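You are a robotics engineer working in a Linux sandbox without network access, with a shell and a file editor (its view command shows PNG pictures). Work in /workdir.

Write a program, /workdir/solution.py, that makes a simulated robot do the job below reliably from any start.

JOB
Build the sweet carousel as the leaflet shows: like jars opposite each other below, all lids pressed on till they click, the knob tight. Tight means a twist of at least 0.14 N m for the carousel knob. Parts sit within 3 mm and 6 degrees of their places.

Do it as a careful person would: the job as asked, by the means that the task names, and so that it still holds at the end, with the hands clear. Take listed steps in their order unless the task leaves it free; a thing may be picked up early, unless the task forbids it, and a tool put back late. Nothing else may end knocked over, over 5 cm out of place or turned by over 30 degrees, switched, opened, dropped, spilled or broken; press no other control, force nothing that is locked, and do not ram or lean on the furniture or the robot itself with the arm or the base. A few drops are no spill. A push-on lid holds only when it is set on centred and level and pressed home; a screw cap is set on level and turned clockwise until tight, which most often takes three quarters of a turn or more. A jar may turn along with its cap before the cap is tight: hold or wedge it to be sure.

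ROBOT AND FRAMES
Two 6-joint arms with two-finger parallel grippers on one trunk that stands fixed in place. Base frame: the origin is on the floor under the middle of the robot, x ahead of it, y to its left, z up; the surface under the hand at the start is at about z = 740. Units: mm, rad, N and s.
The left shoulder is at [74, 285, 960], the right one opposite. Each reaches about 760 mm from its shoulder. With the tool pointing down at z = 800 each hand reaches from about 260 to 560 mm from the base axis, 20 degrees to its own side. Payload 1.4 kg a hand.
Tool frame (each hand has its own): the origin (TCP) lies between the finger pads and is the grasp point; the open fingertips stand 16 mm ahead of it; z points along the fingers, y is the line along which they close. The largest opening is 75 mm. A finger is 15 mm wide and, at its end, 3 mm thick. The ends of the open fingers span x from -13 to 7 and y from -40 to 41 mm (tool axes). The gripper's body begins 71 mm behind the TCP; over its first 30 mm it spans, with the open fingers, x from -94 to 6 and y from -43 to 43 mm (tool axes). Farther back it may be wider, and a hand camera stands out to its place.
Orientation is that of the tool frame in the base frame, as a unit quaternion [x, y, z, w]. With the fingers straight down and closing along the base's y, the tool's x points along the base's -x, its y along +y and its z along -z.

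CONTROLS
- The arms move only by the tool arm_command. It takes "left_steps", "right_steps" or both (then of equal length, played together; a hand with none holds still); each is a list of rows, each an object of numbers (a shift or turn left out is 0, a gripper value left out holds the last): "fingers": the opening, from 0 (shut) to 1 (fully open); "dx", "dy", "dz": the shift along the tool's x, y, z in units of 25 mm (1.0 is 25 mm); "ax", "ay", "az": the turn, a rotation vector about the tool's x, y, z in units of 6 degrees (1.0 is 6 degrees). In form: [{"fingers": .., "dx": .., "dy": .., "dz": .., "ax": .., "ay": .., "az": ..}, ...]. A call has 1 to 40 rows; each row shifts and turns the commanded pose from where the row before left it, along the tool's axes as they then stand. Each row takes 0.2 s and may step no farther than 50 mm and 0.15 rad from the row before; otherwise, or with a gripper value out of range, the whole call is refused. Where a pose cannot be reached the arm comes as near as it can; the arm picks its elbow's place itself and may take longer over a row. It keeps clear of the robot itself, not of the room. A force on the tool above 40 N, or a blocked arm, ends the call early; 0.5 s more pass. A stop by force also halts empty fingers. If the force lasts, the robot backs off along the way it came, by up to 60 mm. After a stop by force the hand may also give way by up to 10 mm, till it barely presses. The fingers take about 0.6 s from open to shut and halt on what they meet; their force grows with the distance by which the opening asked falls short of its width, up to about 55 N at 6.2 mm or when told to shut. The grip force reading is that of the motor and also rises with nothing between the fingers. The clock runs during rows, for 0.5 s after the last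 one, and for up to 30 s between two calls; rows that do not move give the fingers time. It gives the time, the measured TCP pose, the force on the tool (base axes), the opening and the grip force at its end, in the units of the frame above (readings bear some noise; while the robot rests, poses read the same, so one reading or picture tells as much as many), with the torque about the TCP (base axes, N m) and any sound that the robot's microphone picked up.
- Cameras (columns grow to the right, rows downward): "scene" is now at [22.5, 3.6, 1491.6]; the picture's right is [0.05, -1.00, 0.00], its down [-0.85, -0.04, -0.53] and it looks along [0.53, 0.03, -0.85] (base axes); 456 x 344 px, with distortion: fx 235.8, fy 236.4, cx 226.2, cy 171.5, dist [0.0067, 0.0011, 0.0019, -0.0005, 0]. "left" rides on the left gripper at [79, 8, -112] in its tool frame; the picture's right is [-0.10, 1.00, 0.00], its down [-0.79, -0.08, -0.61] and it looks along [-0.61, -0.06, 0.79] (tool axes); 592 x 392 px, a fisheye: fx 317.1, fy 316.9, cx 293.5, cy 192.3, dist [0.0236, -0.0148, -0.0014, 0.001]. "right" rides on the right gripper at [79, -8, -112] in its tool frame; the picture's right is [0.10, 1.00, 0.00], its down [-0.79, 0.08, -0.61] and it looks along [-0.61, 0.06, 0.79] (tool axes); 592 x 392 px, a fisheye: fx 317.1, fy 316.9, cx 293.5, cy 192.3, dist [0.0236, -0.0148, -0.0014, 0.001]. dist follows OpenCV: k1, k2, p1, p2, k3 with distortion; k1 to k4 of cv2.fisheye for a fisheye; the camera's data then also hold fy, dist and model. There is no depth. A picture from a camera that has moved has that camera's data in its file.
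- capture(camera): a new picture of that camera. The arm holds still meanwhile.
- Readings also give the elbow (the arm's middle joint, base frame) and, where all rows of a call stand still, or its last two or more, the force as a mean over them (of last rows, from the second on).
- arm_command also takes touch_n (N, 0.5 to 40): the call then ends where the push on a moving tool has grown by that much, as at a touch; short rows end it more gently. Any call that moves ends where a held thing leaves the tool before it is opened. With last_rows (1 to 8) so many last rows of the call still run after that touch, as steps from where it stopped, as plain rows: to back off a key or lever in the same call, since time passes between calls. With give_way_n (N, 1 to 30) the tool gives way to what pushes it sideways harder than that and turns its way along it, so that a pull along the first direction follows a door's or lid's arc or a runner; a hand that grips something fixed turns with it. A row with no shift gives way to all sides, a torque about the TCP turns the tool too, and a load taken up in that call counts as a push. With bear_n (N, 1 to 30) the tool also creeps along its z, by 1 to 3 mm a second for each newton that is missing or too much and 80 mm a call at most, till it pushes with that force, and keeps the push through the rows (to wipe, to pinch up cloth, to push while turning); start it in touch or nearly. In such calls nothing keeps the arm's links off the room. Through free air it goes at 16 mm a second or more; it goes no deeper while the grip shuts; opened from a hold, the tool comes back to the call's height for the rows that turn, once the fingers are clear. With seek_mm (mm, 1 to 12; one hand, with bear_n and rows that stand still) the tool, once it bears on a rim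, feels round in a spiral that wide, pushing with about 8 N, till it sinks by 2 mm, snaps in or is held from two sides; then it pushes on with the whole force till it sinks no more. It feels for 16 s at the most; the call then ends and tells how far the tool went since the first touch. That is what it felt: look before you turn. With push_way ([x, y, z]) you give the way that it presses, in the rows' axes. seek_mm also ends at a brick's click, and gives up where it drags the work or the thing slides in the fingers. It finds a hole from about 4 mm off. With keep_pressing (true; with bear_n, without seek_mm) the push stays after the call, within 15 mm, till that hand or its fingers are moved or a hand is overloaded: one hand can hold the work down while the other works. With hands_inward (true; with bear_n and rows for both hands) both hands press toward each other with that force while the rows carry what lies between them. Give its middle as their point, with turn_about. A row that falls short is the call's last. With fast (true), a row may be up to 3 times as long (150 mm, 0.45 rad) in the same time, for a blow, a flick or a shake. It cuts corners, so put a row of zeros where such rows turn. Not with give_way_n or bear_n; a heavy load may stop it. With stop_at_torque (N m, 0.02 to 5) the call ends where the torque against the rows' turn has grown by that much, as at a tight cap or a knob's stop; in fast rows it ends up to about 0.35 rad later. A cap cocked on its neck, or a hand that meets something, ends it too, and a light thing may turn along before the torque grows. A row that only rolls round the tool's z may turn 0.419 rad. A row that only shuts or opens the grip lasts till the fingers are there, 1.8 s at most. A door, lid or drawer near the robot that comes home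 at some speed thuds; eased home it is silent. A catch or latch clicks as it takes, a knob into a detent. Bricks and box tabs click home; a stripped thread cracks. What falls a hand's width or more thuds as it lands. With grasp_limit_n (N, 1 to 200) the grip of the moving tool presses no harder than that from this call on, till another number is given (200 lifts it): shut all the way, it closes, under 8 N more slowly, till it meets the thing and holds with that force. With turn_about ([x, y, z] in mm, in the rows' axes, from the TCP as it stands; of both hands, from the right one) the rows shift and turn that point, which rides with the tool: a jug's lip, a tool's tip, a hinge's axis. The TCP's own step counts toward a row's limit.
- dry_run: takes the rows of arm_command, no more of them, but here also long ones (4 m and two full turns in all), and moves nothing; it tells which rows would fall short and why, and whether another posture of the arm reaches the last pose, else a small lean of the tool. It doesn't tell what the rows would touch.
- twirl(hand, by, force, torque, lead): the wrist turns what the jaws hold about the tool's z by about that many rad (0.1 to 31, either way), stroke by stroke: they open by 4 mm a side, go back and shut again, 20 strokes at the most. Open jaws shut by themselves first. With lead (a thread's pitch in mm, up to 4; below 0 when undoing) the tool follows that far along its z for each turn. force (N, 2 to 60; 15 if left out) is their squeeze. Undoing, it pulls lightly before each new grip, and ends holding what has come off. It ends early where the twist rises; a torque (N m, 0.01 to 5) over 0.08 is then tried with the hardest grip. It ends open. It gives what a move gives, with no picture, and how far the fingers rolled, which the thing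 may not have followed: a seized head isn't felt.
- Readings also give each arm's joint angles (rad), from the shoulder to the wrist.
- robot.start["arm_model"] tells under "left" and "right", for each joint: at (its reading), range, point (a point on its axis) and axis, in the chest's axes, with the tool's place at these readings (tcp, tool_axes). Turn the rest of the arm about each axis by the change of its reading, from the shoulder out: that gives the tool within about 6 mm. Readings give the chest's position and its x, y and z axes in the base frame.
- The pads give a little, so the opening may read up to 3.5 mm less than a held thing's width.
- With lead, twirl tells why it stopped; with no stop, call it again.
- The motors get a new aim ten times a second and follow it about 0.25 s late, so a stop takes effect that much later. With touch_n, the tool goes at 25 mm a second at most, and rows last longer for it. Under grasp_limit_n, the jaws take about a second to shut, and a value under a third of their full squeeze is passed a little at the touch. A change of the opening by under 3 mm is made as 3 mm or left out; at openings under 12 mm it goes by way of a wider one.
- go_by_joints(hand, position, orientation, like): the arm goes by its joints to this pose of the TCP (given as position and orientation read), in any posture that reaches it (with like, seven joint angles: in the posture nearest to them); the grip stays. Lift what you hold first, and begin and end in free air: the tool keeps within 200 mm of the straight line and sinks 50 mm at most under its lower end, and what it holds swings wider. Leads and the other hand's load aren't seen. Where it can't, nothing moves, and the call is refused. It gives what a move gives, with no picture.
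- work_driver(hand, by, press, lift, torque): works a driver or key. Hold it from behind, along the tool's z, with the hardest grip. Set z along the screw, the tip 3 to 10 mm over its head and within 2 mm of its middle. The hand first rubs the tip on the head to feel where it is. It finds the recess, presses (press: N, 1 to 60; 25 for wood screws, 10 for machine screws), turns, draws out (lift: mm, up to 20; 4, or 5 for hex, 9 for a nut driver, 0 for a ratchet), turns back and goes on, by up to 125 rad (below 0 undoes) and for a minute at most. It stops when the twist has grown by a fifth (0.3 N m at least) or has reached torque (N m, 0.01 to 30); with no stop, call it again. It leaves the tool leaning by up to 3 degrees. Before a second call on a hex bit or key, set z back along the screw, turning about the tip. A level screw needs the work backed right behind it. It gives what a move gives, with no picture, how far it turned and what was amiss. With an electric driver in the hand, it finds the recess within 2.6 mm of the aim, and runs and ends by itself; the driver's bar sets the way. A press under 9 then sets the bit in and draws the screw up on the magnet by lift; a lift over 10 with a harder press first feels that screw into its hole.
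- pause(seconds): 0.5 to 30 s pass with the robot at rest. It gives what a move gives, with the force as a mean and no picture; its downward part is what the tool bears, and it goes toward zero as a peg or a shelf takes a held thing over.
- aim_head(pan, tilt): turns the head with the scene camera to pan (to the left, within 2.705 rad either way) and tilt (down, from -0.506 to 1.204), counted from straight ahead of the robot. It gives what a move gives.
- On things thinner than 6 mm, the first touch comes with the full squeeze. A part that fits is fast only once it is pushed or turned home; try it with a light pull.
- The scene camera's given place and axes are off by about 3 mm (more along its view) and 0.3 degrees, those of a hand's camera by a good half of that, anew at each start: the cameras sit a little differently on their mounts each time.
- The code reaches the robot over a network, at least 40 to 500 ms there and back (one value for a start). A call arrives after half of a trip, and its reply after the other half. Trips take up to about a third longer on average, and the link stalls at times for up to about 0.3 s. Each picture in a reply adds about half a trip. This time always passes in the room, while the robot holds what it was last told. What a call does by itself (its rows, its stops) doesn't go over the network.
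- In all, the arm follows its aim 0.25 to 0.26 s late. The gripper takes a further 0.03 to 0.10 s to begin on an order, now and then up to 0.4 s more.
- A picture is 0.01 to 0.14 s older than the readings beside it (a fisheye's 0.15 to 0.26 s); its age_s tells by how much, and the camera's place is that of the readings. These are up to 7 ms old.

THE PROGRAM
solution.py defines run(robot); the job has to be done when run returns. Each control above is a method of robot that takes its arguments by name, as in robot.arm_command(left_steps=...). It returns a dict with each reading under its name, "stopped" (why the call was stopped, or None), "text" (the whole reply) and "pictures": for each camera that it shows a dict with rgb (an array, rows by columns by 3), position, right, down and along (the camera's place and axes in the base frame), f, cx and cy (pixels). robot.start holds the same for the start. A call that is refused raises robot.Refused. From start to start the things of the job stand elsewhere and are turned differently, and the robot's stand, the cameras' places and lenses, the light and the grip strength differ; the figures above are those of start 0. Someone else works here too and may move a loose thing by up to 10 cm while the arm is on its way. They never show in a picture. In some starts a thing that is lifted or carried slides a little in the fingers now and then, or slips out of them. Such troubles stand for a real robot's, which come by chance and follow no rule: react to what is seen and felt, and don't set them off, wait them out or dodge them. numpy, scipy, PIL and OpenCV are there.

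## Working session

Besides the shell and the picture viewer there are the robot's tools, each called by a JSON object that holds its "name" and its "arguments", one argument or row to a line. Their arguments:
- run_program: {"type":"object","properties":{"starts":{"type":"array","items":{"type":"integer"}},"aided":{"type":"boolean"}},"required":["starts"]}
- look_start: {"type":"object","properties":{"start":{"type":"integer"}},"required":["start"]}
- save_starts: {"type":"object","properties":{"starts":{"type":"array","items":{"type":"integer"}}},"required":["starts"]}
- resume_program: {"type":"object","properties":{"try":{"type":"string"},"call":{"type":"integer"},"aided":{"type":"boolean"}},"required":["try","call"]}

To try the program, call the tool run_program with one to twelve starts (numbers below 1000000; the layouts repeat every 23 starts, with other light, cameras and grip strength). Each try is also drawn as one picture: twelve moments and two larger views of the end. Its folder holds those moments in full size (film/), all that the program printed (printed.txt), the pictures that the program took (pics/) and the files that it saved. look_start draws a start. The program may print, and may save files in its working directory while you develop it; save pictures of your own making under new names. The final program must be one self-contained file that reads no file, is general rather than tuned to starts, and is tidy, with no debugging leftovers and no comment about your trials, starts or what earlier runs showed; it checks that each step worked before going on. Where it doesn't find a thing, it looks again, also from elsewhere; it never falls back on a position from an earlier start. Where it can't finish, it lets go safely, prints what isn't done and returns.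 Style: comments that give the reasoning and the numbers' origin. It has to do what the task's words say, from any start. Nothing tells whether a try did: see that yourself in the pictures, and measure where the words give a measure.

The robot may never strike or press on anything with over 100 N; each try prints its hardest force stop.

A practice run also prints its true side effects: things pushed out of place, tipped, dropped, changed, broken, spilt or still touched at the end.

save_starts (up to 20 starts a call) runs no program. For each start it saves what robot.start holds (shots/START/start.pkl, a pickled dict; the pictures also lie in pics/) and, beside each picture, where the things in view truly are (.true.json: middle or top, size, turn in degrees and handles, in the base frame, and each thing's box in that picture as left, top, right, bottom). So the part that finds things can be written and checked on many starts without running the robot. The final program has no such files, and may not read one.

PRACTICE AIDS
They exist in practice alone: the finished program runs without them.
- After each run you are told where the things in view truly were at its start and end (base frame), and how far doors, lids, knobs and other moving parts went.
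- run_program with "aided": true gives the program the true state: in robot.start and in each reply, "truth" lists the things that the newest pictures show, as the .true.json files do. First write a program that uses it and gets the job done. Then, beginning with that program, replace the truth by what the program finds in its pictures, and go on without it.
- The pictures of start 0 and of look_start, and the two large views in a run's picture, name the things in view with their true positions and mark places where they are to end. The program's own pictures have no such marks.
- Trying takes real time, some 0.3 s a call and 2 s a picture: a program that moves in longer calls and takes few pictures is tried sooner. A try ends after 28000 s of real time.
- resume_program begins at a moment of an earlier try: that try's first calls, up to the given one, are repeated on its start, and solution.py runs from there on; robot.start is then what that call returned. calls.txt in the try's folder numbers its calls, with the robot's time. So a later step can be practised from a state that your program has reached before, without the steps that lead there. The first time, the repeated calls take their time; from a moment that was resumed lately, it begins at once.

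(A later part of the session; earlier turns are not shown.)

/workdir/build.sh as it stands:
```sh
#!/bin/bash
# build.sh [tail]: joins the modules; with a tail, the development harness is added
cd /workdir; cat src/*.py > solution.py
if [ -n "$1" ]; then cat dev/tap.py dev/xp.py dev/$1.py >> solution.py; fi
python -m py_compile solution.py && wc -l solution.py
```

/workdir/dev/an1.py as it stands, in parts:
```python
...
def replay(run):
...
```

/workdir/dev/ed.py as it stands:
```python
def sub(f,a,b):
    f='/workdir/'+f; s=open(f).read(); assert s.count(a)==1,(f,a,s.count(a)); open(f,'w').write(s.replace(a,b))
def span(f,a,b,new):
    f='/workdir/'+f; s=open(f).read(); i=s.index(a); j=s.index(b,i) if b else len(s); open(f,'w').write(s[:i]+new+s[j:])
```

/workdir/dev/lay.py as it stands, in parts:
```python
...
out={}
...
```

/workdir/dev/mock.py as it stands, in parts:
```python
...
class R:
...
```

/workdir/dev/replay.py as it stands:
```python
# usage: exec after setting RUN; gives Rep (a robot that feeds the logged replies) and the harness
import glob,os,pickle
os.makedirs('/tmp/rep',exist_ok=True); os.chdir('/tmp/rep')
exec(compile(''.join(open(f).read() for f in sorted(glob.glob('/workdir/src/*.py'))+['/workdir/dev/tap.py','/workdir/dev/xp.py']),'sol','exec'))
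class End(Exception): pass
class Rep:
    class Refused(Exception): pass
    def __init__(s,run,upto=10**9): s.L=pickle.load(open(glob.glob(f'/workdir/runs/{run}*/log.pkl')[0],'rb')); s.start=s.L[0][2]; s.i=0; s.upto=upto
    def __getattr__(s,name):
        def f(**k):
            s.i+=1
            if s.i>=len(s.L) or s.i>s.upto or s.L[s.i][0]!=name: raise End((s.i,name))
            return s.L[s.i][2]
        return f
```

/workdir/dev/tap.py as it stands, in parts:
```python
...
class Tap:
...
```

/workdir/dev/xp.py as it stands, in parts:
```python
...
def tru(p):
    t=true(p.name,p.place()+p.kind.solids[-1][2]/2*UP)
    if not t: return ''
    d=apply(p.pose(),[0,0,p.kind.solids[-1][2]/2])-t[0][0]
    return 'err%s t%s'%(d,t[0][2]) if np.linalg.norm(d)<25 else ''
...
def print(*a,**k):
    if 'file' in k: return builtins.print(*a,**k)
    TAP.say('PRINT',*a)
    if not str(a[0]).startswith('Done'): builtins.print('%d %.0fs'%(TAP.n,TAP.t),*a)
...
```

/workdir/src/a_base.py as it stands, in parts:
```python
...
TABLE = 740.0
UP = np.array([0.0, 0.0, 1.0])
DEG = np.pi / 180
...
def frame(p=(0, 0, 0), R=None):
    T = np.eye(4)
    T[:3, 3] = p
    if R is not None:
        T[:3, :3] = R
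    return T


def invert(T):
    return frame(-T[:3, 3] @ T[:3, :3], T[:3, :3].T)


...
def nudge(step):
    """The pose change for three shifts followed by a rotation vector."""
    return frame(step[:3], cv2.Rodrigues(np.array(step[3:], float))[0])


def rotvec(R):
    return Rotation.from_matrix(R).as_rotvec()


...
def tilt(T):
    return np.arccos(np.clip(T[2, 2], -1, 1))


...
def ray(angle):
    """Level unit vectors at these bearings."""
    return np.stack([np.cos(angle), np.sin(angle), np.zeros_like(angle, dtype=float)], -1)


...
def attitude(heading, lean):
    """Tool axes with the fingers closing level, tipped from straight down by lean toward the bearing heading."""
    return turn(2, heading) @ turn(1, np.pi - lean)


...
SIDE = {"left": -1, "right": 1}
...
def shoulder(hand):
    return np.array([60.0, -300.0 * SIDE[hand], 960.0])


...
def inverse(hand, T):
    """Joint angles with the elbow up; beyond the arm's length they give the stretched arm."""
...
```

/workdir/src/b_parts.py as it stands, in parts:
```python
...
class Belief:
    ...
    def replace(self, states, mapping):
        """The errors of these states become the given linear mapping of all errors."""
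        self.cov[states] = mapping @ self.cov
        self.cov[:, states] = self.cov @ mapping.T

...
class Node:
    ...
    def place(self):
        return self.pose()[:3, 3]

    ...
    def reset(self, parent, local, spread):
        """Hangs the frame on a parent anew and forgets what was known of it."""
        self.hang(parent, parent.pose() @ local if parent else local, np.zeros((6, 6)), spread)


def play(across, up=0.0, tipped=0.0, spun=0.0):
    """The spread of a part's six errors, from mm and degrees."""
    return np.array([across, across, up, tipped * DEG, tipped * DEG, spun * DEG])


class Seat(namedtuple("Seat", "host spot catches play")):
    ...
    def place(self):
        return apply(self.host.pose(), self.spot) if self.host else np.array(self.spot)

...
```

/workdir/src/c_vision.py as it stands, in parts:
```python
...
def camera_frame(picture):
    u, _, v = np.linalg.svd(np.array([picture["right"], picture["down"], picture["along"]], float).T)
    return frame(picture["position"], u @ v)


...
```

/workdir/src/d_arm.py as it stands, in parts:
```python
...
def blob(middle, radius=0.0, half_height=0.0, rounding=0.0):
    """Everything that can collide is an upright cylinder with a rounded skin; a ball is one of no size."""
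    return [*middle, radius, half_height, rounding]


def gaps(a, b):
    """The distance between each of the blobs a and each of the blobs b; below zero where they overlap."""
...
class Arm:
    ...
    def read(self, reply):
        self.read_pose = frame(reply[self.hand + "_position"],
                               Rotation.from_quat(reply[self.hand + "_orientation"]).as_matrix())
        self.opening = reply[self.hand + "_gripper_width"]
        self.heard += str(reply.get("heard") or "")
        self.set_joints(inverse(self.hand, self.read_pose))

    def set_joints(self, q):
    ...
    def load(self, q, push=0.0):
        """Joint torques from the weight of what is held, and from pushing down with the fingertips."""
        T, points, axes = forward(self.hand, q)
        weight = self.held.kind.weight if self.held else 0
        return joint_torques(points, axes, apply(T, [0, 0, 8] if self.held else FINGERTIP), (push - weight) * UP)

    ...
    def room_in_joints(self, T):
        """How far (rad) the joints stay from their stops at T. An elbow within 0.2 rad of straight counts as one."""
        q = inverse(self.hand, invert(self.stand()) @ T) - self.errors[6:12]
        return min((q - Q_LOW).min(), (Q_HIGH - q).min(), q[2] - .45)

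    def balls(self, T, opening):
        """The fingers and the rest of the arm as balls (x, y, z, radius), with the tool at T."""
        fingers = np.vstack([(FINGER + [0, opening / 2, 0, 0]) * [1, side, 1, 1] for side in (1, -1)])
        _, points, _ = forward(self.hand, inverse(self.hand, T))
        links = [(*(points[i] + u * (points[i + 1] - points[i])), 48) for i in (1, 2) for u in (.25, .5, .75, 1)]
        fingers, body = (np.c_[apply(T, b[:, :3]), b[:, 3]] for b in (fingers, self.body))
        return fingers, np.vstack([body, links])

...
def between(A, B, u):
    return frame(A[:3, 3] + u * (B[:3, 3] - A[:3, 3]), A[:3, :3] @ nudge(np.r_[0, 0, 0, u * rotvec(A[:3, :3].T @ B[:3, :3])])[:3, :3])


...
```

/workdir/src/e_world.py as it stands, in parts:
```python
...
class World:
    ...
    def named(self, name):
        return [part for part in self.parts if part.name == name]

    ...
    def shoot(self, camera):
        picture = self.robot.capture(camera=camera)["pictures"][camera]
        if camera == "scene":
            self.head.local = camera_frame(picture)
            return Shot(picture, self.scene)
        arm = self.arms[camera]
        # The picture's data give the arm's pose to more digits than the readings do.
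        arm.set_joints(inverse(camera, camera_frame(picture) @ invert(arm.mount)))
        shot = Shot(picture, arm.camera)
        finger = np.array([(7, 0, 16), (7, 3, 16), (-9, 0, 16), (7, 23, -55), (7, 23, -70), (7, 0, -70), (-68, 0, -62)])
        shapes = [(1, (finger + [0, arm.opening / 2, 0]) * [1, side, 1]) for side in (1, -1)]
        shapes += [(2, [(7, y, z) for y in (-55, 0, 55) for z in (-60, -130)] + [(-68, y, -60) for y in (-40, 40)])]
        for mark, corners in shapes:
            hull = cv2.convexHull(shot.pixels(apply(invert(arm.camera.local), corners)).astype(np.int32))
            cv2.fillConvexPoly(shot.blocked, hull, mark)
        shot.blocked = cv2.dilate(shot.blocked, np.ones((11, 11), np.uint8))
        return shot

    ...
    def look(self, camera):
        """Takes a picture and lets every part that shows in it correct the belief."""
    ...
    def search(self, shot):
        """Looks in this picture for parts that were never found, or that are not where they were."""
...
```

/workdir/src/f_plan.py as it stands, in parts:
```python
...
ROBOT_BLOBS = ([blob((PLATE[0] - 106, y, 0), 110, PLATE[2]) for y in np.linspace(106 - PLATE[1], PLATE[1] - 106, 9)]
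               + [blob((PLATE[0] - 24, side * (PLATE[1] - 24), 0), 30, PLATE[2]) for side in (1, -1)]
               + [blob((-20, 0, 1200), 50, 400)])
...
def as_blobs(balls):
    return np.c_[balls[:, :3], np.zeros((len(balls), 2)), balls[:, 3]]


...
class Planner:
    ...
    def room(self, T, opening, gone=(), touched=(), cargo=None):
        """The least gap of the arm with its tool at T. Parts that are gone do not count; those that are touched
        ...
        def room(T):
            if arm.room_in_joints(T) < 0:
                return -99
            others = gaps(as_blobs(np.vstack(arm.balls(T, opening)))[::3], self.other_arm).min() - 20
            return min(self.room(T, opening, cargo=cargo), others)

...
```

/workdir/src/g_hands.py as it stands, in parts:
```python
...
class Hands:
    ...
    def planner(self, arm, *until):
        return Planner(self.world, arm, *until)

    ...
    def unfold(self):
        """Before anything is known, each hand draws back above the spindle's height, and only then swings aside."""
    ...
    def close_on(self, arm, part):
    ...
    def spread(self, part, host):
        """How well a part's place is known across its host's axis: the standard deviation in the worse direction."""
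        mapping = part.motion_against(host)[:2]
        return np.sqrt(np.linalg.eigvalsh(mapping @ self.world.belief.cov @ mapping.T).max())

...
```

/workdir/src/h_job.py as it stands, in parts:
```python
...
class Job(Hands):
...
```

```bash
cd /workdir; python - <<'EOF'
import pickle,numpy as np
L=pickle.load(open('runs/021_start1/log.pkl','rb'))
for i in (70,71,146,162): print(i,len(L[i][1].get('left_steps',[])),L[i][2]['text'][:900].replace('\n',' | '),'\n')
for i in range(14,30):
    print(i,L[i][0],L[i][2].get('time'),L[i][2].get('left_position'),L[i][2].get('left_gripper_width'))
EOF
```

```text
70 6 time: 164.8 | left_position: [233.7, -117.1, 785.1] | left_orientation: [0.492, 0.752, -0.238, 0.369] | left_force: [1.0, -1.8, -0.6] | left_moment: [-0.06, -0.01, -0.02] | left_gripper_width: 46.5 | left_gripper_force: 0.1 | left_joint angles: [1.185, 0.559, 0.0, 2.285, -0.611, 1.599, 0.014] | left_elbow: [120.0, 152.1, 1184.0] | left hand out of reach, approached as far as the arm can: row 3 (row 3: the arm would meet the robot's body; short by 14.0 mm and 0.0 rad) | right_position: [159.5, -518.4, 1006.3] | right_orientation: [0.556, 0.831, 0.006, -0.004] | right_force: [-0.3, 0.3, -0.4] | right_moment: [-0.02, 0.0, -0.01] | right_gripper_width: 74.9 | right_gripper_force: 0.1 | right_joint angles: [-1.152, 0.059, 0.0, 1.662, 1.433, 1.566, 0.028] | right_elbow: [75.0, -333.1, 1223.9] | left joints allow a turn about the tool's z of: [0.175, 0.0] | chest position: [0.0, 0.0, 960.0] | chest axes: [[1.0, 0.0, 0.0], [0.0, 1.0,  

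71 6 time: 169.3 | left_position: [232.0, -116.0, 794.8] | left_orientation: [0.493, 0.753, -0.236, 0.367] | left_force: [2.1, -2.2, -1.4] | left_moment: [-0.01, 0.0, 0.01] | left_gripper_width: 54.6 | left_gripper_force: 0.0 | left_joint angles: [1.187, 0.518, 0.0, 2.285, -0.565, 1.599, 0.014] | left_elbow: [115.9, 159.8, 1189.1] | left hand out of reach, approached as far as the arm can: row 3 (row 3: the arm would meet the robot's body; short by 16.0 mm and 0.0 rad) | right_position: [159.6, -518.4, 1006.3] | right_orientation: [0.556, 0.831, 0.006, -0.004] | right_force: [-0.6, 1.3, 0.4] | right_moment: [0.0, 0.01, -0.01] | right_gripper_width: 74.9 | right_gripper_force: 0.2 | right_joint angles: [-1.152, 0.059, 0.0, 1.662, 1.433, 1.566, 0.028] | right_elbow: [75.0, -333.1, 1223.9] | left joints allow a turn about the tool's z of: [0.175, 0.0] | chest position: [0.0, 0.0, 960.0] | chest axes: [[1.0, 0.0, 0.0], [0.0, 1.0, 0.0], 

146 40 time: 323.0 | left_position: [232.2, -87.9, 762.6] | left_orientation: [0.499, 0.767, -0.207, 0.346] | left_force: [0.0, 0.6, 0.1] | left_moment: [-0.01, -0.01, -0.01] | left_gripper_width: 54.6 | left_gripper_force: 0.1 | left_joint angles: [1.168, 0.571, 0.0, 2.339, -0.597, 1.609, -0.002] | left_elbow: [124.2, 149.8, 1182.0] | left hand out of reach, approached as far as the arm can: row 2 (row 2: the arm would meet the robot's body; short by 24.0 mm and 0.105 rad) | right_position: [161.7, -517.4, 1006.8] | right_orientation: [0.553, 0.833, 0.009, -0.001] | right_force: [-0.5, -0.8, -1.4] | right_moment: [0.0, -0.01, 0.0] | right_gripper_width: 54.1 | right_gripper_force: 0.0 | right_joint angles: [-1.147, 0.059, 0.0, 1.66, 1.435, 1.557, 0.024] | right_elbow: [75.0, -332.0, 1224.1] | left joints allow a turn about the tool's z of: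 [0.0, -0.175] | chest position: [0.0, 0.0, 960.0] | chest axes: [[1.0, 0.0, 0.0], [0.0, 1.0, 0 

162 40 time: 356.6 | left_position: [308.3, -283.2, 830.9] | left_orientation: [0.437, 0.663, -0.378, 0.476] | left_force: [0.0, 0.6, 0.2] | left_moment: [0.3, 0.06, -0.04] | left_gripper_width: 54.6 | left_gripper_force: 0.0 | left_joint angles: [1.134, 0.951, 0.0, 1.639, -0.756, 1.456, 0.056] | left_elbow: [159.2, 87.1, 1113.1] | right_position: [533.3, -480.9, 851.3] | right_orientation: [0.031, 0.903, -0.005, 0.428] | right_force: [0.6, -0.2, -0.2] | right_moment: [-0.02, 0.0, -0.01] | right_gripper_width: 54.1 | right_gripper_force: 0.1 | right_joint angles: [-0.445, 0.529, 0.0, 1.911, -0.143, 1.265, -0.237] | right_elbow: [197.9, -365.9, 1188.0] | left joints allow a turn about the tool's z of: [1.571, -1.92] | chest position: [0.0, 0.0, 960.0] | chest axes: [[1.0, 0.0, 0.0], [0.0, 1.0, 0.0], [0.0, 0.0, 1.0]] | head pan, tilt: [0.04, 1.073] | stops so far: 2, the hardest at 40 N | stopped in row 9 (left hand): the force on the tool 

14 arm_command 64.3 [252.3, -43.9, 877.3] 54.1
15 arm_command 65.6 [251.1, -43.5, 847.5] 54.1
16 capture None None None
17 arm_command 68.3 [291.6, -109.3, 789.4] 54.1
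18 capture None None None
19 arm_command 70.6 [288.0, -105.0, 761.6] 54.1
20 arm_command 72.5 [289.5, -106.8, 762.9] 29.4
21 arm_command 74.4 [283.8, -93.4, 802.9] 29.4
22 arm_command 79.4 [449.6, 8.0, 1012.5] 29.4
23 capture None None None
24 arm_command 81.8 [449.3, 8.8, 988.0] 29.4
25 capture None None None
26 capture None None None
27 arm_command 85.2 [450.6, 10.2, 1008.4] 29.4
28 arm_command 86.8 [449.8, 9.9, 990.7] 29.4
29 arm_command 88.3 [452.1, 6.8, 980.9] 29.4
```

```bash
cd /workdir; cat > dev/t10.py <<'EOF'
def rows_for(A,poses):
    rows=[]
    for T in poses:
        s=invert(A)@T; rows.append(dict(zip(("dx","dy","dz","ax","ay","az"),np.r_[s[:3,3]/25,rotvec(s[:3,:3])/(6*DEG)].tolist()))); A=T
    return rows
def main(robot):
    J=Job(robot); J.unfold(); out=[]; rng=np.random.default_rng(0)
    for n in range(420):
        arm=J.arms[n%3>0]; m=SIDE[arm.hand]
        b=m*rng.uniform(-80,80)*DEG; lean=rng.uniform(0,62)*DEG; off=rng.choice([0,0,rng.uniform(-60,60)])*DEG; z=rng.choice([756,756,790,830,rng.uniform(850,1000)])
        at=lambda r,z=z,l=lean:frame(np.r_[shoulder(arm.hand)[:2],z]+r*ray(b),attitude(b+off,l))
        rs=[r for r in np.arange(700,90,-6) if arm.room_in_joints(at(r))>.05]
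        if len(rs)<10: continue
        pl=J.planner(arm); free=[r for r in rs if pl.room(at(r),50,gone=('table',))>-5]
        rs=[r for r in rs if r>min(free,default=999)-30][-36:]
        if len(rs)<10: continue
        mid=frame(shoulder(arm.hand)+330*ray(b)+40*UP,attitude(b,0))
        poses=[mid,at(rs[0],max(z,900))]+[at(r) for r in rs]
        try: r=robot.r.dry_run(**{arm.hand+'_steps':rows_for(arm.aim,poses)})
        except robot.Refused as e: out.append((arm.hand,poses,'REF '+str(e))); continue
        out.append((arm.hand,poses,r['text']))
    pickle.dump(out,open('dry.pkl','wb')); print(len(out))
EOF
./build.sh t10
```

```text
2072 solution.py
```

{"name": "run_program", "arguments": {
  "starts": [1],
  "aided": true
}}

```text
start 1: the program ran to its end; ended at 118 s after 415 calls; force stops 0; side effects: none; picture: runs/022_start1/film.png
truly, at the start (base frame, mm): carousel foot middle [455.0, 7.0, 850.0], turned -95.0 degrees; nylon washer middle [295.0, -109.0, 744.0], turned -68.0 degrees; large carousel tier middle [393.0, 415.0, 755.0], turned 43.0 degrees; lemon drop jar middle [468.0, -126.0, 774.0], turned -102.0 degrees; grape drop jar middle [508.0, -234.0, 774.0], turned -65.0 degrees; lemon drop jar middle [474.0, -326.0, 774.0], turned -92.0 degrees; grape drop jar middle [503.0, -420.0, 774.0], turned -88.0 degrees; small carousel tier middle [260.0, 171.0, 770.0], turned -89.0 degrees; mint drop jar middle [359.0, -117.0, 768.0], turned 169.0 degrees; mint drop jar middle [332.0, -476.0, 768.0], turned -106.0 degrees; mint drop jar middle [395.0, -242.0, 768.0], turned -63.0 degrees; spindle sleeve middle [437.0, 209.0, 777.0], turned -53.0 degrees; large jar lid middle [293.0, -211.0, 747.0], turned -4.0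 degrees; large jar lid middle [277.0, 17.0, 747.0], turned 21.0 degrees; large jar lid middle [386.0, -349.0, 747.0], turned 34.0 degrees; large jar lid middle [225.0, -294.0, 747.0], turned -180.0 degrees
truly, at the end (base frame, mm): carousel foot middle [455.0, 7.0, 850.0], turned -95.0 degrees; nylon washer middle [295.0, -109.0, 744.0], turned -68.0 degrees; large carousel tier middle [393.0, 415.0, 755.0], turned 43.0 degrees; lemon drop jar middle [468.0, -126.0, 774.0], turned -102.0 degrees; grape drop jar middle [508.0, -234.0, 774.0], turned -65.0 degrees; lemon drop jar middle [474.0, -326.0, 774.0], turned -92.0 degrees; grape drop jar middle [503.0, -420.0, 774.0], turned -88.0 degrees; small carousel tier middle [260.0, 171.0, 770.0], turned -89.0 degrees; mint drop jar middle [359.0, -117.0, 768.0], turned 169.0 degrees; mint drop jar middle [332.0, -476.0, 768.0], turned -106.0 degrees; mint drop jar middle [395.0, -242.0, 768.0], turned -63.0 degrees; spindle sleeve middle [437.0, 209.0, 777.0], turned -53.0 degrees; large jar lid middle [293.0, -211.0, 747.0], turned -4.0 degrees; large jar lid middle [277.0, 17.0, 747.0], turned 21.0 degrees; large jar lid middle [386.0, -349.0, 747.0], turned 34.0 degrees; large jar lid middle [225.0, -294.0, 747.0], turned -180.0 degrees
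2 10s 413
```

```bash
cd /workdir; python - <<'EOF'
import pickle,re,collections
D=pickle.load(open('runs/022_start1/dry.pkl','rb'))
for d in D[:5]: print(len(d[1]),d[2][:520].replace('\n',' | '),'\n')
print(collections.Counter(m for d in D for m in re.findall(r'row \d+: ([a-z\' ]+)',d[2])))
EOF
```

```text
38 left hand would fall short: row 31, 32, 33, 34, 35, 36, 37, 38 (row 31: the arm would meet the robot's body; short by 7.0 mm and 0.0 rad; no clear posture reaches the last pose from here; it does with the tool turned by [-0.192, 0.471, -0.105] rad about the base axes) 

38 right hand would fall short: row 23, 24, 25, 26, 27, 28, 29, 30, 31, 32, 33, 34, 35, 36, 37, 38 (row 23: the arm would meet the robot's body; short by 5.0 mm and 0.0 rad; no clear posture reaches the last pose from here) 

38 right hand would fall short: row 33, 34, 35, 36, 37, 38 (row 33: the arm would meet the robot's body; short by 8.0 mm and 0.0 rad; no clear posture reaches the last pose from here; it does with the tool turned by [-0.052, 0.524, 0.0] rad about the base axes) 

38 left hand would fall short: row 38 (row 38: the arm would meet the robot's body; short by 4.0 mm and 0.0 rad; no clear posture reaches the last pose from here; it does with the tool turned by [-0.105, -0.122, -0.209] rad about the base axes) 

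38 right hand would fall short: row 28, 29, 30, 31, 32, 33, 34, 35, 36, 37, 38 (row 28: the arm would meet the robot's body; short by 4.0 mm and 0.0 rad; no clear posture reaches the last pose from here) 

Counter({"the arm would meet the robot's body": 316, 'joint ': 13, "the arm can't take that pose from this posture": 4, 'the arm is stretched': 1})
```

```bash
cd /workdir; cat > /tmp/an.py <<'EOF'
import sys; sys.argv=['x']
exec(open('/workdir/dev/mock.py').read())
np.set_printoptions(suppress=True,precision=0,linewidth=200)
D=pickle.load(open('runs/022_start1/dry.pkl','rb')); J=Job(R(1)); E=[]; OK=[]
for hand,poses,text in D:
    m=re.search(r"row (\d+): the arm would meet the robot's body; short by ([\d.]+) mm",text)
    if m and int(m[1])>4 and float(m[2])<12:
        i=int(m[1])-1; T=between(poses[i],poses[i-1],float(m[2])/6 if float(m[2])<12 else 1); E.append((hand,T))
    elif 'short' not in text: OK.append((hand,poses[-1]))
    elif m: print('odd',m[0],poses[int(m[1])-1][:3,3],round(180-tilt(poses[int(m[1])-1])/DEG))
print(len(E),len(OK)); pickle.dump((E,OK),open('/tmp/E.pkl','wb'))
rows=[]
for hand,T in E:
    a=J.world.arms[hand]; f,rest=a.balls(T,75); B=np.vstack([f,np.delete(rest,np.s_[-8:-5],0)]); g=gaps(as_blobs(B),np.array(ROBOT_BLOBS)); i,j=np.unravel_index(g.argmin(),g.shape)
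    rows.append((i-len(f),g.min(),j,T[:3,3]*[1,SIDE[hand],1],180-tilt(T)/DEG,B[i]*[1,SIDE[hand],1,1]))
import collections
for k,c in sorted(collections.Counter(r[0] for r in rows).items()):
    g=np.array([r[1] for r in rows if r[0]==k]); print(k,c,np.percentile(g,[0,25,50,75,100]),a.body[k] if 0<=k<len(a.body) else '')
for r in sorted(rows,key=lambda r:-r[1])[:25]: print(r[0],round(r[1]),r[2],r[3],round(r[4]),r[5])
EOF
python /tmp/an.py
```

```text
316 79
-50 14 [-1. 20. 39. 48. 64.] 
-47 3 [66. 69. 73. 83. 93.] 
-44 1 [13. 13. 13. 13. 13.] 
-41 1 [17. 17. 17. 17. 17.] 
-33 3 [-2. 10. 22. 39. 55.] 
-29 17 [12. 17. 19. 21. 31.] 
-27 2 [ 9. 14. 19. 23. 28.] 
-26 3 [18. 20. 21. 24. 28.] 
-25 8 [ 3. 14. 46. 68. 78.] 
-19 1 [-11. -11. -11. -11. -11.] 
-16 1 [45. 45. 45. 45. 45.] 
-12 1 [4. 4. 4. 4. 4.] 
-8 1 [9. 9. 9. 9. 9.] 
-4 10 [-1. 12. 23. 26. 43.] 
-3 1 [21. 21. 21. 21. 21.] 
-1 2 [19. 20. 22. 23. 24.] 
25 8 [13. 15. 18. 20. 22.] [ -44.    0. -168.   40.]
30 229 [-16.  15.  18.  23.  83.] [  82.   -8. -118.   17.]
31 4 [14. 19. 36. 53. 59.] 
35 6 [-8. -6.  3. 12. 21.] 
-47 93 1 [ 243. -261.  947.] 26 [ 233. -222.  939.    3.]
30 83 0 [ 182. -467.  963.] 43 [ 129. -337.  993.   17.]
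-25 78 10 [ 218. -355.  966.] 27 [ 207. -392.  951.    2.]
30 75 8 [ 284. -330.  971.] 49 [ 140. -319.  985.   17.]
30 73 6 [144. -89. 997.] 60 [  98. -226.  983.   17.]
30 73 0 [ 251. -311.  890.] 14 [ 141. -313.  983.   17.]
30 73 0 [ 265. -362.  924.] 31 [ 137. -332.  983.   17.]
-47 73 9 [ 221. -419.  932.] 27 [ 196. -450.  925.    3.]
-25 71 5 [ 178. -114.  979.] 47 [149. -87. 965.   2.]
-25 67 5 [ 191. -120.  973.] 47 [164. -91. 960.   2.]
-47 66 2 [ 230. -211.  928.] 23 [ 210. -177.  921.    3.]
-50 64 10 [ 105. -471.  952.] 25 [ 144. -463.  936.    2.]
30 63 8 [ 279. -293.  915.] 31 [ 147. -306.  973.   17.]
30 61 8 [ 224. -462.  963.] 51 [ 116. -367.  971.   17.]
-50 59 3 [ 200. -134.  962.] 41 [ 173. -105.  948.    2.]
31 59 11 [ 157. -451.  979.] 36 [ -32. -157. 1143.   48.]
30 59 8 [ 274. -284.  901.] 27 [ 147. -302.  969.   17.]
30 57 0 [ 281. -367.  965.] 54 [ 141. -333.  967.   17.]
-50 55 0 [ 142. -242.  965.] 11 [ 103. -238.  950.    2.]
-33 55 1 [ 229. -237.  868.] 7 [ 209. -195.  907.    9.]
30 54 0 [ 250. -411.  904.] 30 [ 133. -352.  964.   17.]
-25 51 7 [ 215. -256.  920.] 9 [ 201. -219.  905.    2.]
31 51 11 [ 133. -435.  977.] 30 [ -21. -149. 1141.   48.]
-50 50 9 [ 212. -390.  927.] 17 [ 191. -423.  911.    2.]
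30 49 8 [ 282. -347.  919.] 38 [ 144. -326.  959.   17.]
```

```bash
cd /workdir; cat > /tmp/an.py <<'EOF'
import sys; sys.argv=['x']
exec(open('/workdir/dev/mock.py').read())
np.set_printoptions(suppress=True,precision=0,linewidth=200)
E,OK=pickle.load(open('/tmp/E.pkl','rb')); J=Job(R(1))
def B(hand,T):
    a=J.world.arms[hand]; f,rest=a.balls(T,75); return as_blobs(np.vstack([f,np.delete(rest,np.s_[-8:-5],0)])),len(f)
BE=[B(*e) for e in E]; BO=[B(*e) for e in OK]
def model(p):
    return np.array([b[:5]+[p[0]] for b in ROBOT_BLOBS[:-1]]+[blob((p[1],s*300,0),p[2],p[3],p[4]) for s in(1,-1)]+[blob((p[5],0,1200),p[6],400)])
def G(p,BB): M=model(p); return np.array([gaps(b,M).min() for b,_ in BB])
from scipy.optimize import minimize
def cost(p):
    g=G(p,BE); return (np.where(g>0,3,.3)*np.minimum(abs(g),40)).mean()+np.maximum(-G(p,BO),0).mean()
r=minimize(cost,[22,60,50,980,20,-20,60],method='Nelder-Mead',options=dict(maxfev=500)); print(r.x,r.fun)
for p in (r.x,[22,60,62,985,22,-20,65]):
  g=G(p,BE); print(np.percentile(g,[0,5,25,50,75,95,100]),np.percentile(G(p,BO),[0,5,25]))
  for k in np.argsort(-g)[:12]:
    b,nf=BE[k]; gg=gaps(b,model(p)); i,j=np.unravel_index(gg.argmin(),gg.shape); hand,T=E[k]
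    print(i-nf,round(g[k]),j,T[:3,3]*[1,SIDE[hand],1],round(180-tilt(T)/DEG),b[i,[0,1,2,5]]*[1,SIDE[hand],1,1],inverse(hand,T)*100)
EOF
python /tmp/an.py
```

```text
[ 19.  58. -15. 950.  88.   6. 113.] 28.464213071250263
[-55. -23.  -7.  -2.   1.  10.  24.] [-47. -43. -35.]
-4 24 10 [ 216. -495.  790.] 46 [ 176. -450.  830.   11.] [-54.  11. 273.  -5. 232. 108.]
30 16 10 [ 270. -534.  756.] 27 [ 179. -445.  824.   17.] [-84.  37. 247. -17. 157.   0.]
30 16 10 [ 270. -541.  756.] 33 [ 177. -446.  811.   17.] [-85.  36. 255. -34. 157.  -0.]
30 16 10 [ 246. -549.  790.] 25 [ 165. -455.  863.   17.] [-93.  25. 241.   5. 157.   0.]
30 15 0 [ 226. -432.  756.] 6 [ 196. -342.  864.   17.] [-74.  28. 254.  23. 163.  60.]
30 14 10 [ 283. -534.  756.] 39 [ 182. -440.  796.   17.] [-81.  37. 264. -55. 157.   0.]
30 14 9 [ 259. -546.  756.] 29 [ 170. -449.  818.   17.] [-89.  36. 251. -24. 157.   0.]
30 13 10 [ 244. -554.  790.] 29 [ 162. -454.  852.   17.] [-94.  22. 249.  -7. 157.  -0.]
30 13 10 [ 279. -534.  756.] 38 [ 180. -440.  798.   17.] [-82.  36. 264. -52. 157.   0.]
30 13 9 [ 248. -557.  756.] 32 [ 162. -453.  811.   17.] [-94.  36. 255. -33. 157.  -0.]
30 13 10 [ 230. -546.  756.] 18 [ 158. -456.  842.   17.] [-97.  39. 238.   5. 157.   0.]
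30 12 10 [ 121. -561.  756.] 15 [  88. -456.  849.   17.] [-134.   34.  245.   10.  157.   -0.]
[-38. -28. -16.  -6.  -1.   8.  21.] [-50. -47. -38.]
-4 21 10 [ 216. -495.  790.] 46 [ 176. -450.  830.   11.] [-54.  11. 273.  -5. 232. 108.]
-50 18 1 [ 106. -193.  950.] 9 [  69. -180.  935.    2.] [116. -60. 235. 124. 157.   0.]
30 18 11 [ 138. -414.  948.] 14 [  69. -328. 1042.   17.] [-97. -60. 236. 114. 157.  -0.]
30 14 11 [ 133. -435.  977.] 30 [  63. -323. 1038.   17.] [-108.  -81.  236.  108.  157.   -0.]
30 13 10 [ 270. -534.  756.] 27 [ 179. -445.  824.   17.] [-84.  37. 247. -17. 157.   0.]
30 13 10 [ 270. -541.  756.] 33 [ 177. -446.  811.   17.] [-85.  36. 255. -34. 157.  -0.]
30 12 10 [ 246. -549.  790.] 25 [ 165. -455.  863.   17.] [-93.  25. 241.   5. 157.   0.]
30 12 0 [ 226. -432.  756.] 6 [ 196. -342.  864.   17.] [-74.  28. 254.  23. 163.  60.]
30 11 10 [ 283. -534.  756.] 39 [ 182. -440.  796.   17.] [-81.  37. 264. -55. 157.   0.]
30 10 12 [ 218. -355.  966.] 27 [  96. -321. 1034.   17.] [-33. -70. 236. 102. 157.   0.]
30 10 9 [ 259. -546.  756.] 29 [ 170. -449.  818.   17.] [-89.  36. 251. -24. 157.   0.]
30 10 10 [ 244. -554.  790.] 29 [ 162. -454.  852.   17.] [-94.  22. 249.  -7. 157.  -0.]
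```

```bash
cd /workdir; cat > /tmp/an.py <<'EOF'
import sys; sys.argv=['x']
exec(open('/workdir/dev/mock.py').read())
np.set_printoptions(suppress=True,precision=1,linewidth=200)
for run in ('021_start1','018_start0','016_start0'):
  L=pickle.load(open(f'runs/{run}/log.pkl','rb')); st=L[0][2]; last={}
  def rp(r,h): return frame(r[h+'_position'],Rotation.from_quat(r[h+'_orientation']).as_matrix())
  try: mount={h:invert(rp(st,h))@camera_frame(st['pictures'][h]) for h in SIDE}
  except Exception: mount=mount
  out=[];g=[]
  for i,(n,k,r) in enumerate(L[1:],1):
    if n=='arm_command':
        h='left' if 'left_steps' in k else 'right'; rows=k[h+'_steps']
        if h in last and len(rows)==2 and rows[0].get('fingers')==0: g.append((i,((rp(r,h)[:3,3]-last[h][:3,3])@last[h][:3,:3]).round(1).tolist()))
        last[h]=rp(r,h)
    if n=='capture' and k['camera'] in last:
        h=k['camera']; out.append(np.linalg.norm((camera_frame(r['pictures'][h])@invert(mount[h]))[:3,3]-last[h][:3,3]))
  print(np.array(out)); print(g)
EOF
python /tmp/an.py
```

```text
[0.4 1.  0.4 0.3 1.2 1.7 1.1 1.5 1.5 1.3 1.3 1.2 1.8 1.3 1.8 1.3 1.  1.3 1.1 1.3 1.2 1.5 0.4 1.5 1.5 0.5 0.5 0.4 0.6 0.6 0.5]
[(20, [-2.5, 0.4, 1.0]), (33, [0.0, 0.0, 0.0]), (35, [-0.2, 0.0, -0.1]), (47, [-0.0, -0.1, -0.1]), (49, [-0.4, -0.1, -0.1]), (61, [0.0, -0.1, 0.1]), (63, [-0.2, 0.4, -0.2]), (64, [-0.2, 0.1, -0.1]), (76, [-2.2, 0.8, 1.5]), (93, [0.1, 0.1, 0.0]), (95, [-0.1, 0.1, -0.0]), (111, [0.0, 0.1, -0.0]), (113, [-0.1, 0.1, 0.0]), (129, [-0.0, 0.1, 0.1]), (131, [-0.1, 0.1, -0.0]), (132, [-0.1, 0.0, -0.1])]
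[2.5 1.9 1.5 1.9 1.4]
[]
[1.8 2.2 1.7 2.  1.9 1.9 1.8 1.9 1.6]
[(6, [0.4, 0.5, -0.6]), (10, [0.1, 0.4, -0.1]), (15, [-0.5, 0.8, -0.1]), (19, [0.0, 1.0, -0.3]), (24, [-0.2, 0.3, -0.1]), (28, [-0.4, 0.7, 0.5]), (33, [0.0, 1.0, 0.1]), (37, [-0.9, 0.7, -0.0]), (42, [-0.1, 0.3, -0.2]), (46, [-0.4, -0.4, -0.1]), (51, [-0.5, 0.4, 0.3]), (55, [-0.1, 1.0, -0.1]), (60, [-0.6, 0.9, 0.4]), (64, [0.5, 3.1, 0.7]), (69, [0.4, 1.4, -0.5]), (73, [0.0, 1.7, 0.0])]
```

```bash
cd /workdir; cat > /tmp/an.py <<'EOF'
import sys; sys.argv=['x']
exec(open('/workdir/dev/mock.py').read())
np.set_printoptions(suppress=True,precision=2,linewidth=200)
for run in ('021_start1',):
  L=pickle.load(open(f'runs/{run}/log.pkl','rb')); st=L[0][2]; last={}
  def rp(r,h): return frame(r[h+'_position'],Rotation.from_quat(r[h+'_orientation']).as_matrix())
  mount={h:invert(rp(st,h))@camera_frame(st['pictures'][h]) for h in SIDE}
  print({h:m[:3,3] for h,m in mount.items()})
  for i,(n,k,r) in enumerate(L[1:150],1):
    if n=='arm_command':
        h='left' if 'left_steps' in k else 'right'; last[h]=rp(r,h); jq=np.array(r[h+'_joint angles'])[[0,1,3,4,5,6]]
    if n=='capture' and k['camera'] in last:
        h=k['camera']; Tp=camera_frame(r['pictures'][h])@invert(mount[h]); D=invert(last[h])@Tp
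        print(i,h,D[:3,3],rotvec(D[:3,:3])*1000,'q pic-read',(inverse(h,Tp)-inverse(h,last[h]))*1000,r['pictures'][h].get('age_s'))
print(r.keys() if 0 else L[16][2].keys(),L[16][2]['text'][:600])
EOF
python /tmp/an.py
```

```text
{'left': array([  80.32,    7.87, -113.1 ]), 'right': array([  78.8 ,   -7.72, -112.85])}
5 left [-0.35 -0.22  0.05] [ 0.2  -1.18 -1.01] q pic-read [ 0.25  0.38 -0.5  -1.04  0.28  1.2 ] 0.206
7 left [-0.64 -0.58 -0.51] [ 2.21  1.32 -0.37] q pic-read [ 0.64  1.45 -4.9   4.71 -1.93  0.97] 0.211
10 right [-0.31 -0.09 -0.27] [ 1.61  0.36 -1.01] q pic-read [ 1.71  0.7  -1.67  0.69  1.89  0.69] 0.176
12 right [-0.31  0.12  0.1 ] [-0.52  0.86 -2.08] q pic-read [ 0.34  1.82 -2.43  1.45 -0.39 -1.79] 0.163
16 left [-0.83 -0.81 -0.14] [0.77 1.81 0.55] q pic-read [ 2.33 -0.97 -4.68  7.51  0.99  1.02] 0.202
18 left [-1.09 -1.2  -0.4 ] [0.27 1.58 0.16] q pic-read [ 3.15 -2.92 -3.51  8.06  2.18  1.84] 0.189
23 left [-0.94 -0.39 -0.39] [0.84 1.61 1.33] q pic-read [ 0.81  1.95 -7.27  6.94 -0.22 -0.77] 0.203
25 left [-0.96 -0.8  -0.76] [1.21 0.97 0.15] q pic-read [ 1.6  -0.06 -5.43  6.49  0.02  0.89] 0.212
37 left [-1.23 -0.61 -0.59] [0.32 1.35 0.75] q pic-read [ 1.56  1.81 -8.32  7.88  0.89  0.27] 0.211
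39 left [-1.05 -0.39 -0.64] [-0.57  0.06 -0.53] q pic-read [ 1.21  0.03 -4.95  5.    1.5   1.31] 0.203
51 left [-1.23 -0.37 -0.4 ] [1.14 1.51 0.64] q pic-read [ 0.53  2.51 -8.81  7.81 -0.74 -0.26] 0.213
53 left [-1.   -0.52 -0.43] [0.54 0.49 0.17] q pic-read [ 1.15  0.83 -5.53  5.21  0.34  0.57] 0.202
66 left [-1.22 -1.25 -0.21] [0.31 0.8  0.91] q pic-read [ 3.35 -2.06 -4.12  7.03  2.27  1.22] 0.218
72 left [-0.86 -0.94 -0.21] [0.34 1.04 1.53] q pic-read [ 2.71 -2.08 -2.97  6.14  1.77  0.18] 0.195
74 left [-1.39 -1.07 -0.11] [ 0.37  1.19 -0.18] q pic-read [ 2.59 -1.83 -5.23  8.3   1.62  1.86] 0.218
79 left [-1.13 -0.35 -0.47] [2.59 0.87 0.75] q pic-read [-0.23  1.35 -6.58  5.97 -2.8  -0.84] 0.197
81 left [-0.82 -0.39 -0.31] [ 0.61 -0.93  0.68] q pic-read [ 0.84  0.05 -2.77  1.8   0.05 -0.18] 0.189
97 left [-1.23 -0.22 -0.51] [-0.44  0.7  -0.63] q pic-read [ 0.72  1.65 -7.51  6.57  1.    1.11] 0.195
99 left [-0.77 -0.43 -0.63] [-0.05  2.96 -0.62] q pic-read [ 1.05  1.25 -7.48  9.2   0.85  1.37] 0.191
115 left [-1.04 -0.56 -0.58] [0.21 0.03 1.01] q pic-read [ 1.51  0.55 -5.34  4.84  0.97 -0.07] 0.209
117 left [-1.01 -0.6  -0.2 ] [-0.31  2.54  0.13] q pic-read [ 1.66  2.82 -8.87  8.62  1.58  1.01] 0.198
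134 left [-1.06 -1.01 -0.03] [0.69 0.65 1.67] q pic-read [ 2.27 -0.68 -4.09  5.44  1.13 -0.3 ] 0.193
143 right [-0.34 -0.08  0.19] [ 0.36  1.55 -0.37] q pic-read [ 2.9  -2.53  0.67 -2.52  0.94  4.82] 0.171
dict_keys(['stopped', 'text', 'taken', 'truth', 'pictures']) taken
```

```bash
cd /workdir; cat > /tmp/an.py <<'EOF'
import sys; sys.argv=['x']
exec(open('/workdir/dev/mock.py').read())
np.set_printoptions(suppress=True,precision=2,linewidth=200)
for run in ('021_start1','020_start20','016_start0','009_start15','009_start2'):
  L=pickle.load(open(f'runs/{run}/log.pkl','rb')); st=L[0][2]
  def rp(r,h): return frame(r[h+'_position'],Rotation.from_quat(r[h+'_orientation']).as_matrix())
  last={h:rp(st,h) for h in SIDE}; D={h:[(last[h],camera_frame(st['pictures'][h]))] for h in SIDE}
  for i,(n,k,r) in enumerate(L[1:],1):
    if 'left_position' in r: last={h:rp(r,h) for h in SIDE}
    if n=='capture' and k['camera'] in last: h=k['camera']; D[h].append((last[h],camera_frame(r['pictures'][h])))
  for h in SIDE:
    if len(D[h])<5: continue
    A=np.vstack([np.hstack([T[:3,:3],np.eye(3)]) for T,C in D[h]]); b=np.concatenate([C[:3,3]-T[:3,3] for T,C in D[h]])
    x=np.linalg.lstsq(A,b,rcond=None)[0]; x0=np.linalg.lstsq(A[:,:3],b,rcond=None)[0]
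    M=D[h][0][0][:3,:3].T@D[h][0][1][:3,:3]; e=np.concatenate([rotvec(C[:3,:3]@(T[:3,:3]@M).T) for T,C in D[h]])*1000
    y=np.linalg.lstsq(A,e,rcond=None)[0]; y0=np.linalg.lstsq(A[:,:3],e,rcond=None)[0]
    print(run,h,len(D[h]),x,'res %.2f vs %.2f'%((A@x-b).std(),(A[:,:3]@x0-b).std()),'rot',y,'res %.2f vs %.2f'%((A@y-e).std(),(A[:,:3]@y0-e).std()))
EOF
python /tmp/an.py
```

```text
021_start1 left 23 [  79.1     7.79 -112.27   -1.12    0.37    0.76] res 0.18 vs 0.32 rot [ 1.13  1.34 -0.09  0.27 -0.91  0.25] res 0.79 vs 0.82
021_start1 right 10 [  78.9    -7.73 -112.63    0.22    0.19    0.41] res 0.21 vs 0.23 rot [ 0.89  1.3   0.55  0.19 -0.88  0.89] res 0.67 vs 0.76
020_start20 left 7 [  78.81    7.74 -112.28    0.21   -0.51    0.38] res 0.19 vs 0.29 rot [ 0.43 -0.04  1.3   1.32  0.65  1.39] res 0.68 vs 0.76Traceback (most recent call last):
  File "/tmp/an.py", line 7, in <module>
    last={h:rp(st,h) for h in SIDE}; D={h:[(last[h],camera_frame(st['pictures'][h]))] for h in SIDE}
                                                                 ~~~~~~~~~~~~~~^^^
KeyError: 'right'
```

```bash
cd /workdir; cat > /tmp/e4.py <<'EOF'
from ed import *
sub('src/e_world.py','''        # The picture's data give the arm's pose to more digits than the readings do.
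        arm.set_joints(inverse(camera, camera_frame(picture) @ invert(arm.mount)))
''','''        # The picture's data give the tool's axes to more digits than the readings do.
        arm.set_joints(inverse(camera, frame(arm.read_pose[:3, 3], (camera_frame(picture) @ invert(arm.mount))[:3, :3])))
''')
EOF
PYTHONPATH=dev python /tmp/e4.py; cat > /tmp/r.py <<'EOF'
exec(open('/workdir/dev/replay.py').read())
TAP=Tap(Rep('021',140)); P=builtins.print
# feed the log blindly: only the belief is recomputed
J=Job(TAP); w=J.world; L=TAP.r.L
def step(i):
    n,k,r=L[i]
    if n=='capture':
        w.look(k['camera']); a=w.arms['left']; p=a.held
        if p: P(i,k['camera'],'hold',p.local[:3,3],'cam',(invert(a.mount)@a.camera.local)[:3,3],tru(p),tru(w.named('foot')[0]),'sd %.2f'%J.spread(p,w.named('foot')[0]))
        return
    h='left' if 'left_steps' in k else 'right'; a=w.arms[h]; q0=a.q
    if i in (20,76): J.close_on(a,w.named('washer')[0]); return
    if i in (69,137): J.world.named('washer')[0].reset(None,frame([*a.held.place()[:2],TABLE]),play(3)); a.held=None
    aim=a.aim; 
    for row in k[h+'_steps']:
        q1=inverse(h,aim); aim=aim@nudge(np.r_[[25*row[c] for c in('dx','dy','dz')],[6*DEG*row[c] for c in('ax','ay','az')]]); a.sense=np.clip(a.sense+(inverse(h,aim)-q1)/.003,-1,1)
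    a.aim=aim; a.read(getattr(TAP,n)(**k))
for i in range(1,135): step(i)
EOF
python /tmp/r.py 2>&1 | cut -c1-200
```

```text
23 left hold [ 6.1  0.  17.8] cam [ 0.4 -0.5  3.1] err[1.7 4.5 0.5] t2 err[3.8 0.6 0.5] t0 sd 1.03
25 left hold [ 5.9  0.  17.9] cam [ 0.4 -0.3  3.3] err[1.7 4.4 1. ] t2 err[ 5.3 -0.1  0.5] t0 sd 3.50
26 scene hold [ 6.   0.  17.9] cam [ 0.4 -0.3  3.3] err[1.7 4.3 0.9] t2 err[3.9 0.7 0.5] t0 sd 1.04
37 left hold [ 5.9  0.  17.9] cam [ 0.4 -0.3  3.3] err[1.5 4.1 0.7] t2 err[4.  0.7 0.5] t0 sd 1.06
39 left hold [ 5.8  0.  17.9] cam [ 0.4 -0.2  3.3] err[1.3 3.6 0.6] t1 err[4.1 0.7 0.5] t0 sd 0.96
40 scene hold [ 5.8  0.  17.9] cam [ 0.4 -0.2  3.3] err[1.3 3.6 0.5] t1 err[4.  0.7 0.5] t0 sd 0.89
51 left hold [ 5.8  0.  17.9] cam [ 0.4 -0.2  3.3] err[1.2 3.6 0.9] t1 err[4.  0.7 0.5] t0 sd 0.93
53 left hold [ 5.8  0.  17.9] cam [ 0.4 -0.2  3.3] err[2.  4.2 0.9] t1 err[4.  0.7 0.5] t0 sd 0.86
54 scene hold [ 5.8  0.  17.9] cam [ 0.4 -0.2  3.3] err[2.  4.2 0.9] t1 err[4.  0.7 0.5] t0 sd 0.84
66 left hold [ 5.8  0.  17.8] cam [ 0.4 -0.2  3.3] err[2.8 3.2 1.3] t1 err[3.9 0.8 0.5] t0 sd 0.98
79 left hold [10.4 -0.3 13.2] cam [ 0.7 -0.3  3. ] err[4.2 1.5 0.1] t1 err[3.8 1.3 0.5] t0 sd 0.83
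81 left hold [10.3 -0.3 13.2] cam [ 0.7 -0.2  3. ] err[4.4 2.4 0.2] t1 err[3.9 1.3 0.5] t0 sd 0.80
82 scene hold [10.3 -0.3 13.2] cam [ 0.7 -0.3  3. ] err[4.3 2.4 0.2] t1 err[3.8 1.3 0.5] t0 sd 0.79
97 left hold [10.2 -0.3 13.4] cam [ 0.7 -0.3  3. ] err[4.4 2.  0.8] t1 err[3.8 1.3 0.5] t0 sd 0.80
99 left hold [10.2 -0.3 13.4] cam [ 0.8 -0.2  3. ] err[4.5 2.  0.9] t1 err[3.8 1.3 0.5] t0 sd 0.74
100 scene hold [10.2 -0.3 13.4] cam [ 0.8 -0.3  3. ] err[4.5 2.  0.9] t1 err[3.8 1.3 0.5] t0 sd 0.73
115 left hold [10.2 -0.3 13.5] cam [ 0.8 -0.3  3. ] err[4.  1.3 0.9] t0 err[3.8 1.3 0.5] t0 sd 0.74
117 left hold [10.1 -0.3 13.5] cam [ 0.8 -0.3  3.1] err[4.6 1.2 0.4] t1 err[3.8 1.3 0.5] t0 sd 0.69
118 scene hold [10.1 -0.3 13.5] cam [ 0.8 -0.3  3.1] err[4.6 1.2 0.4] t1 err[3.8 1.3 0.5] t0 sd 0.68
134 left hold [10.  -0.3 13.6] cam [ 0.8 -0.3  3.1] err[ 4.  -0.4 -0.4] t1 err[3.8 1.  0.5] t0 sd 0.95
```

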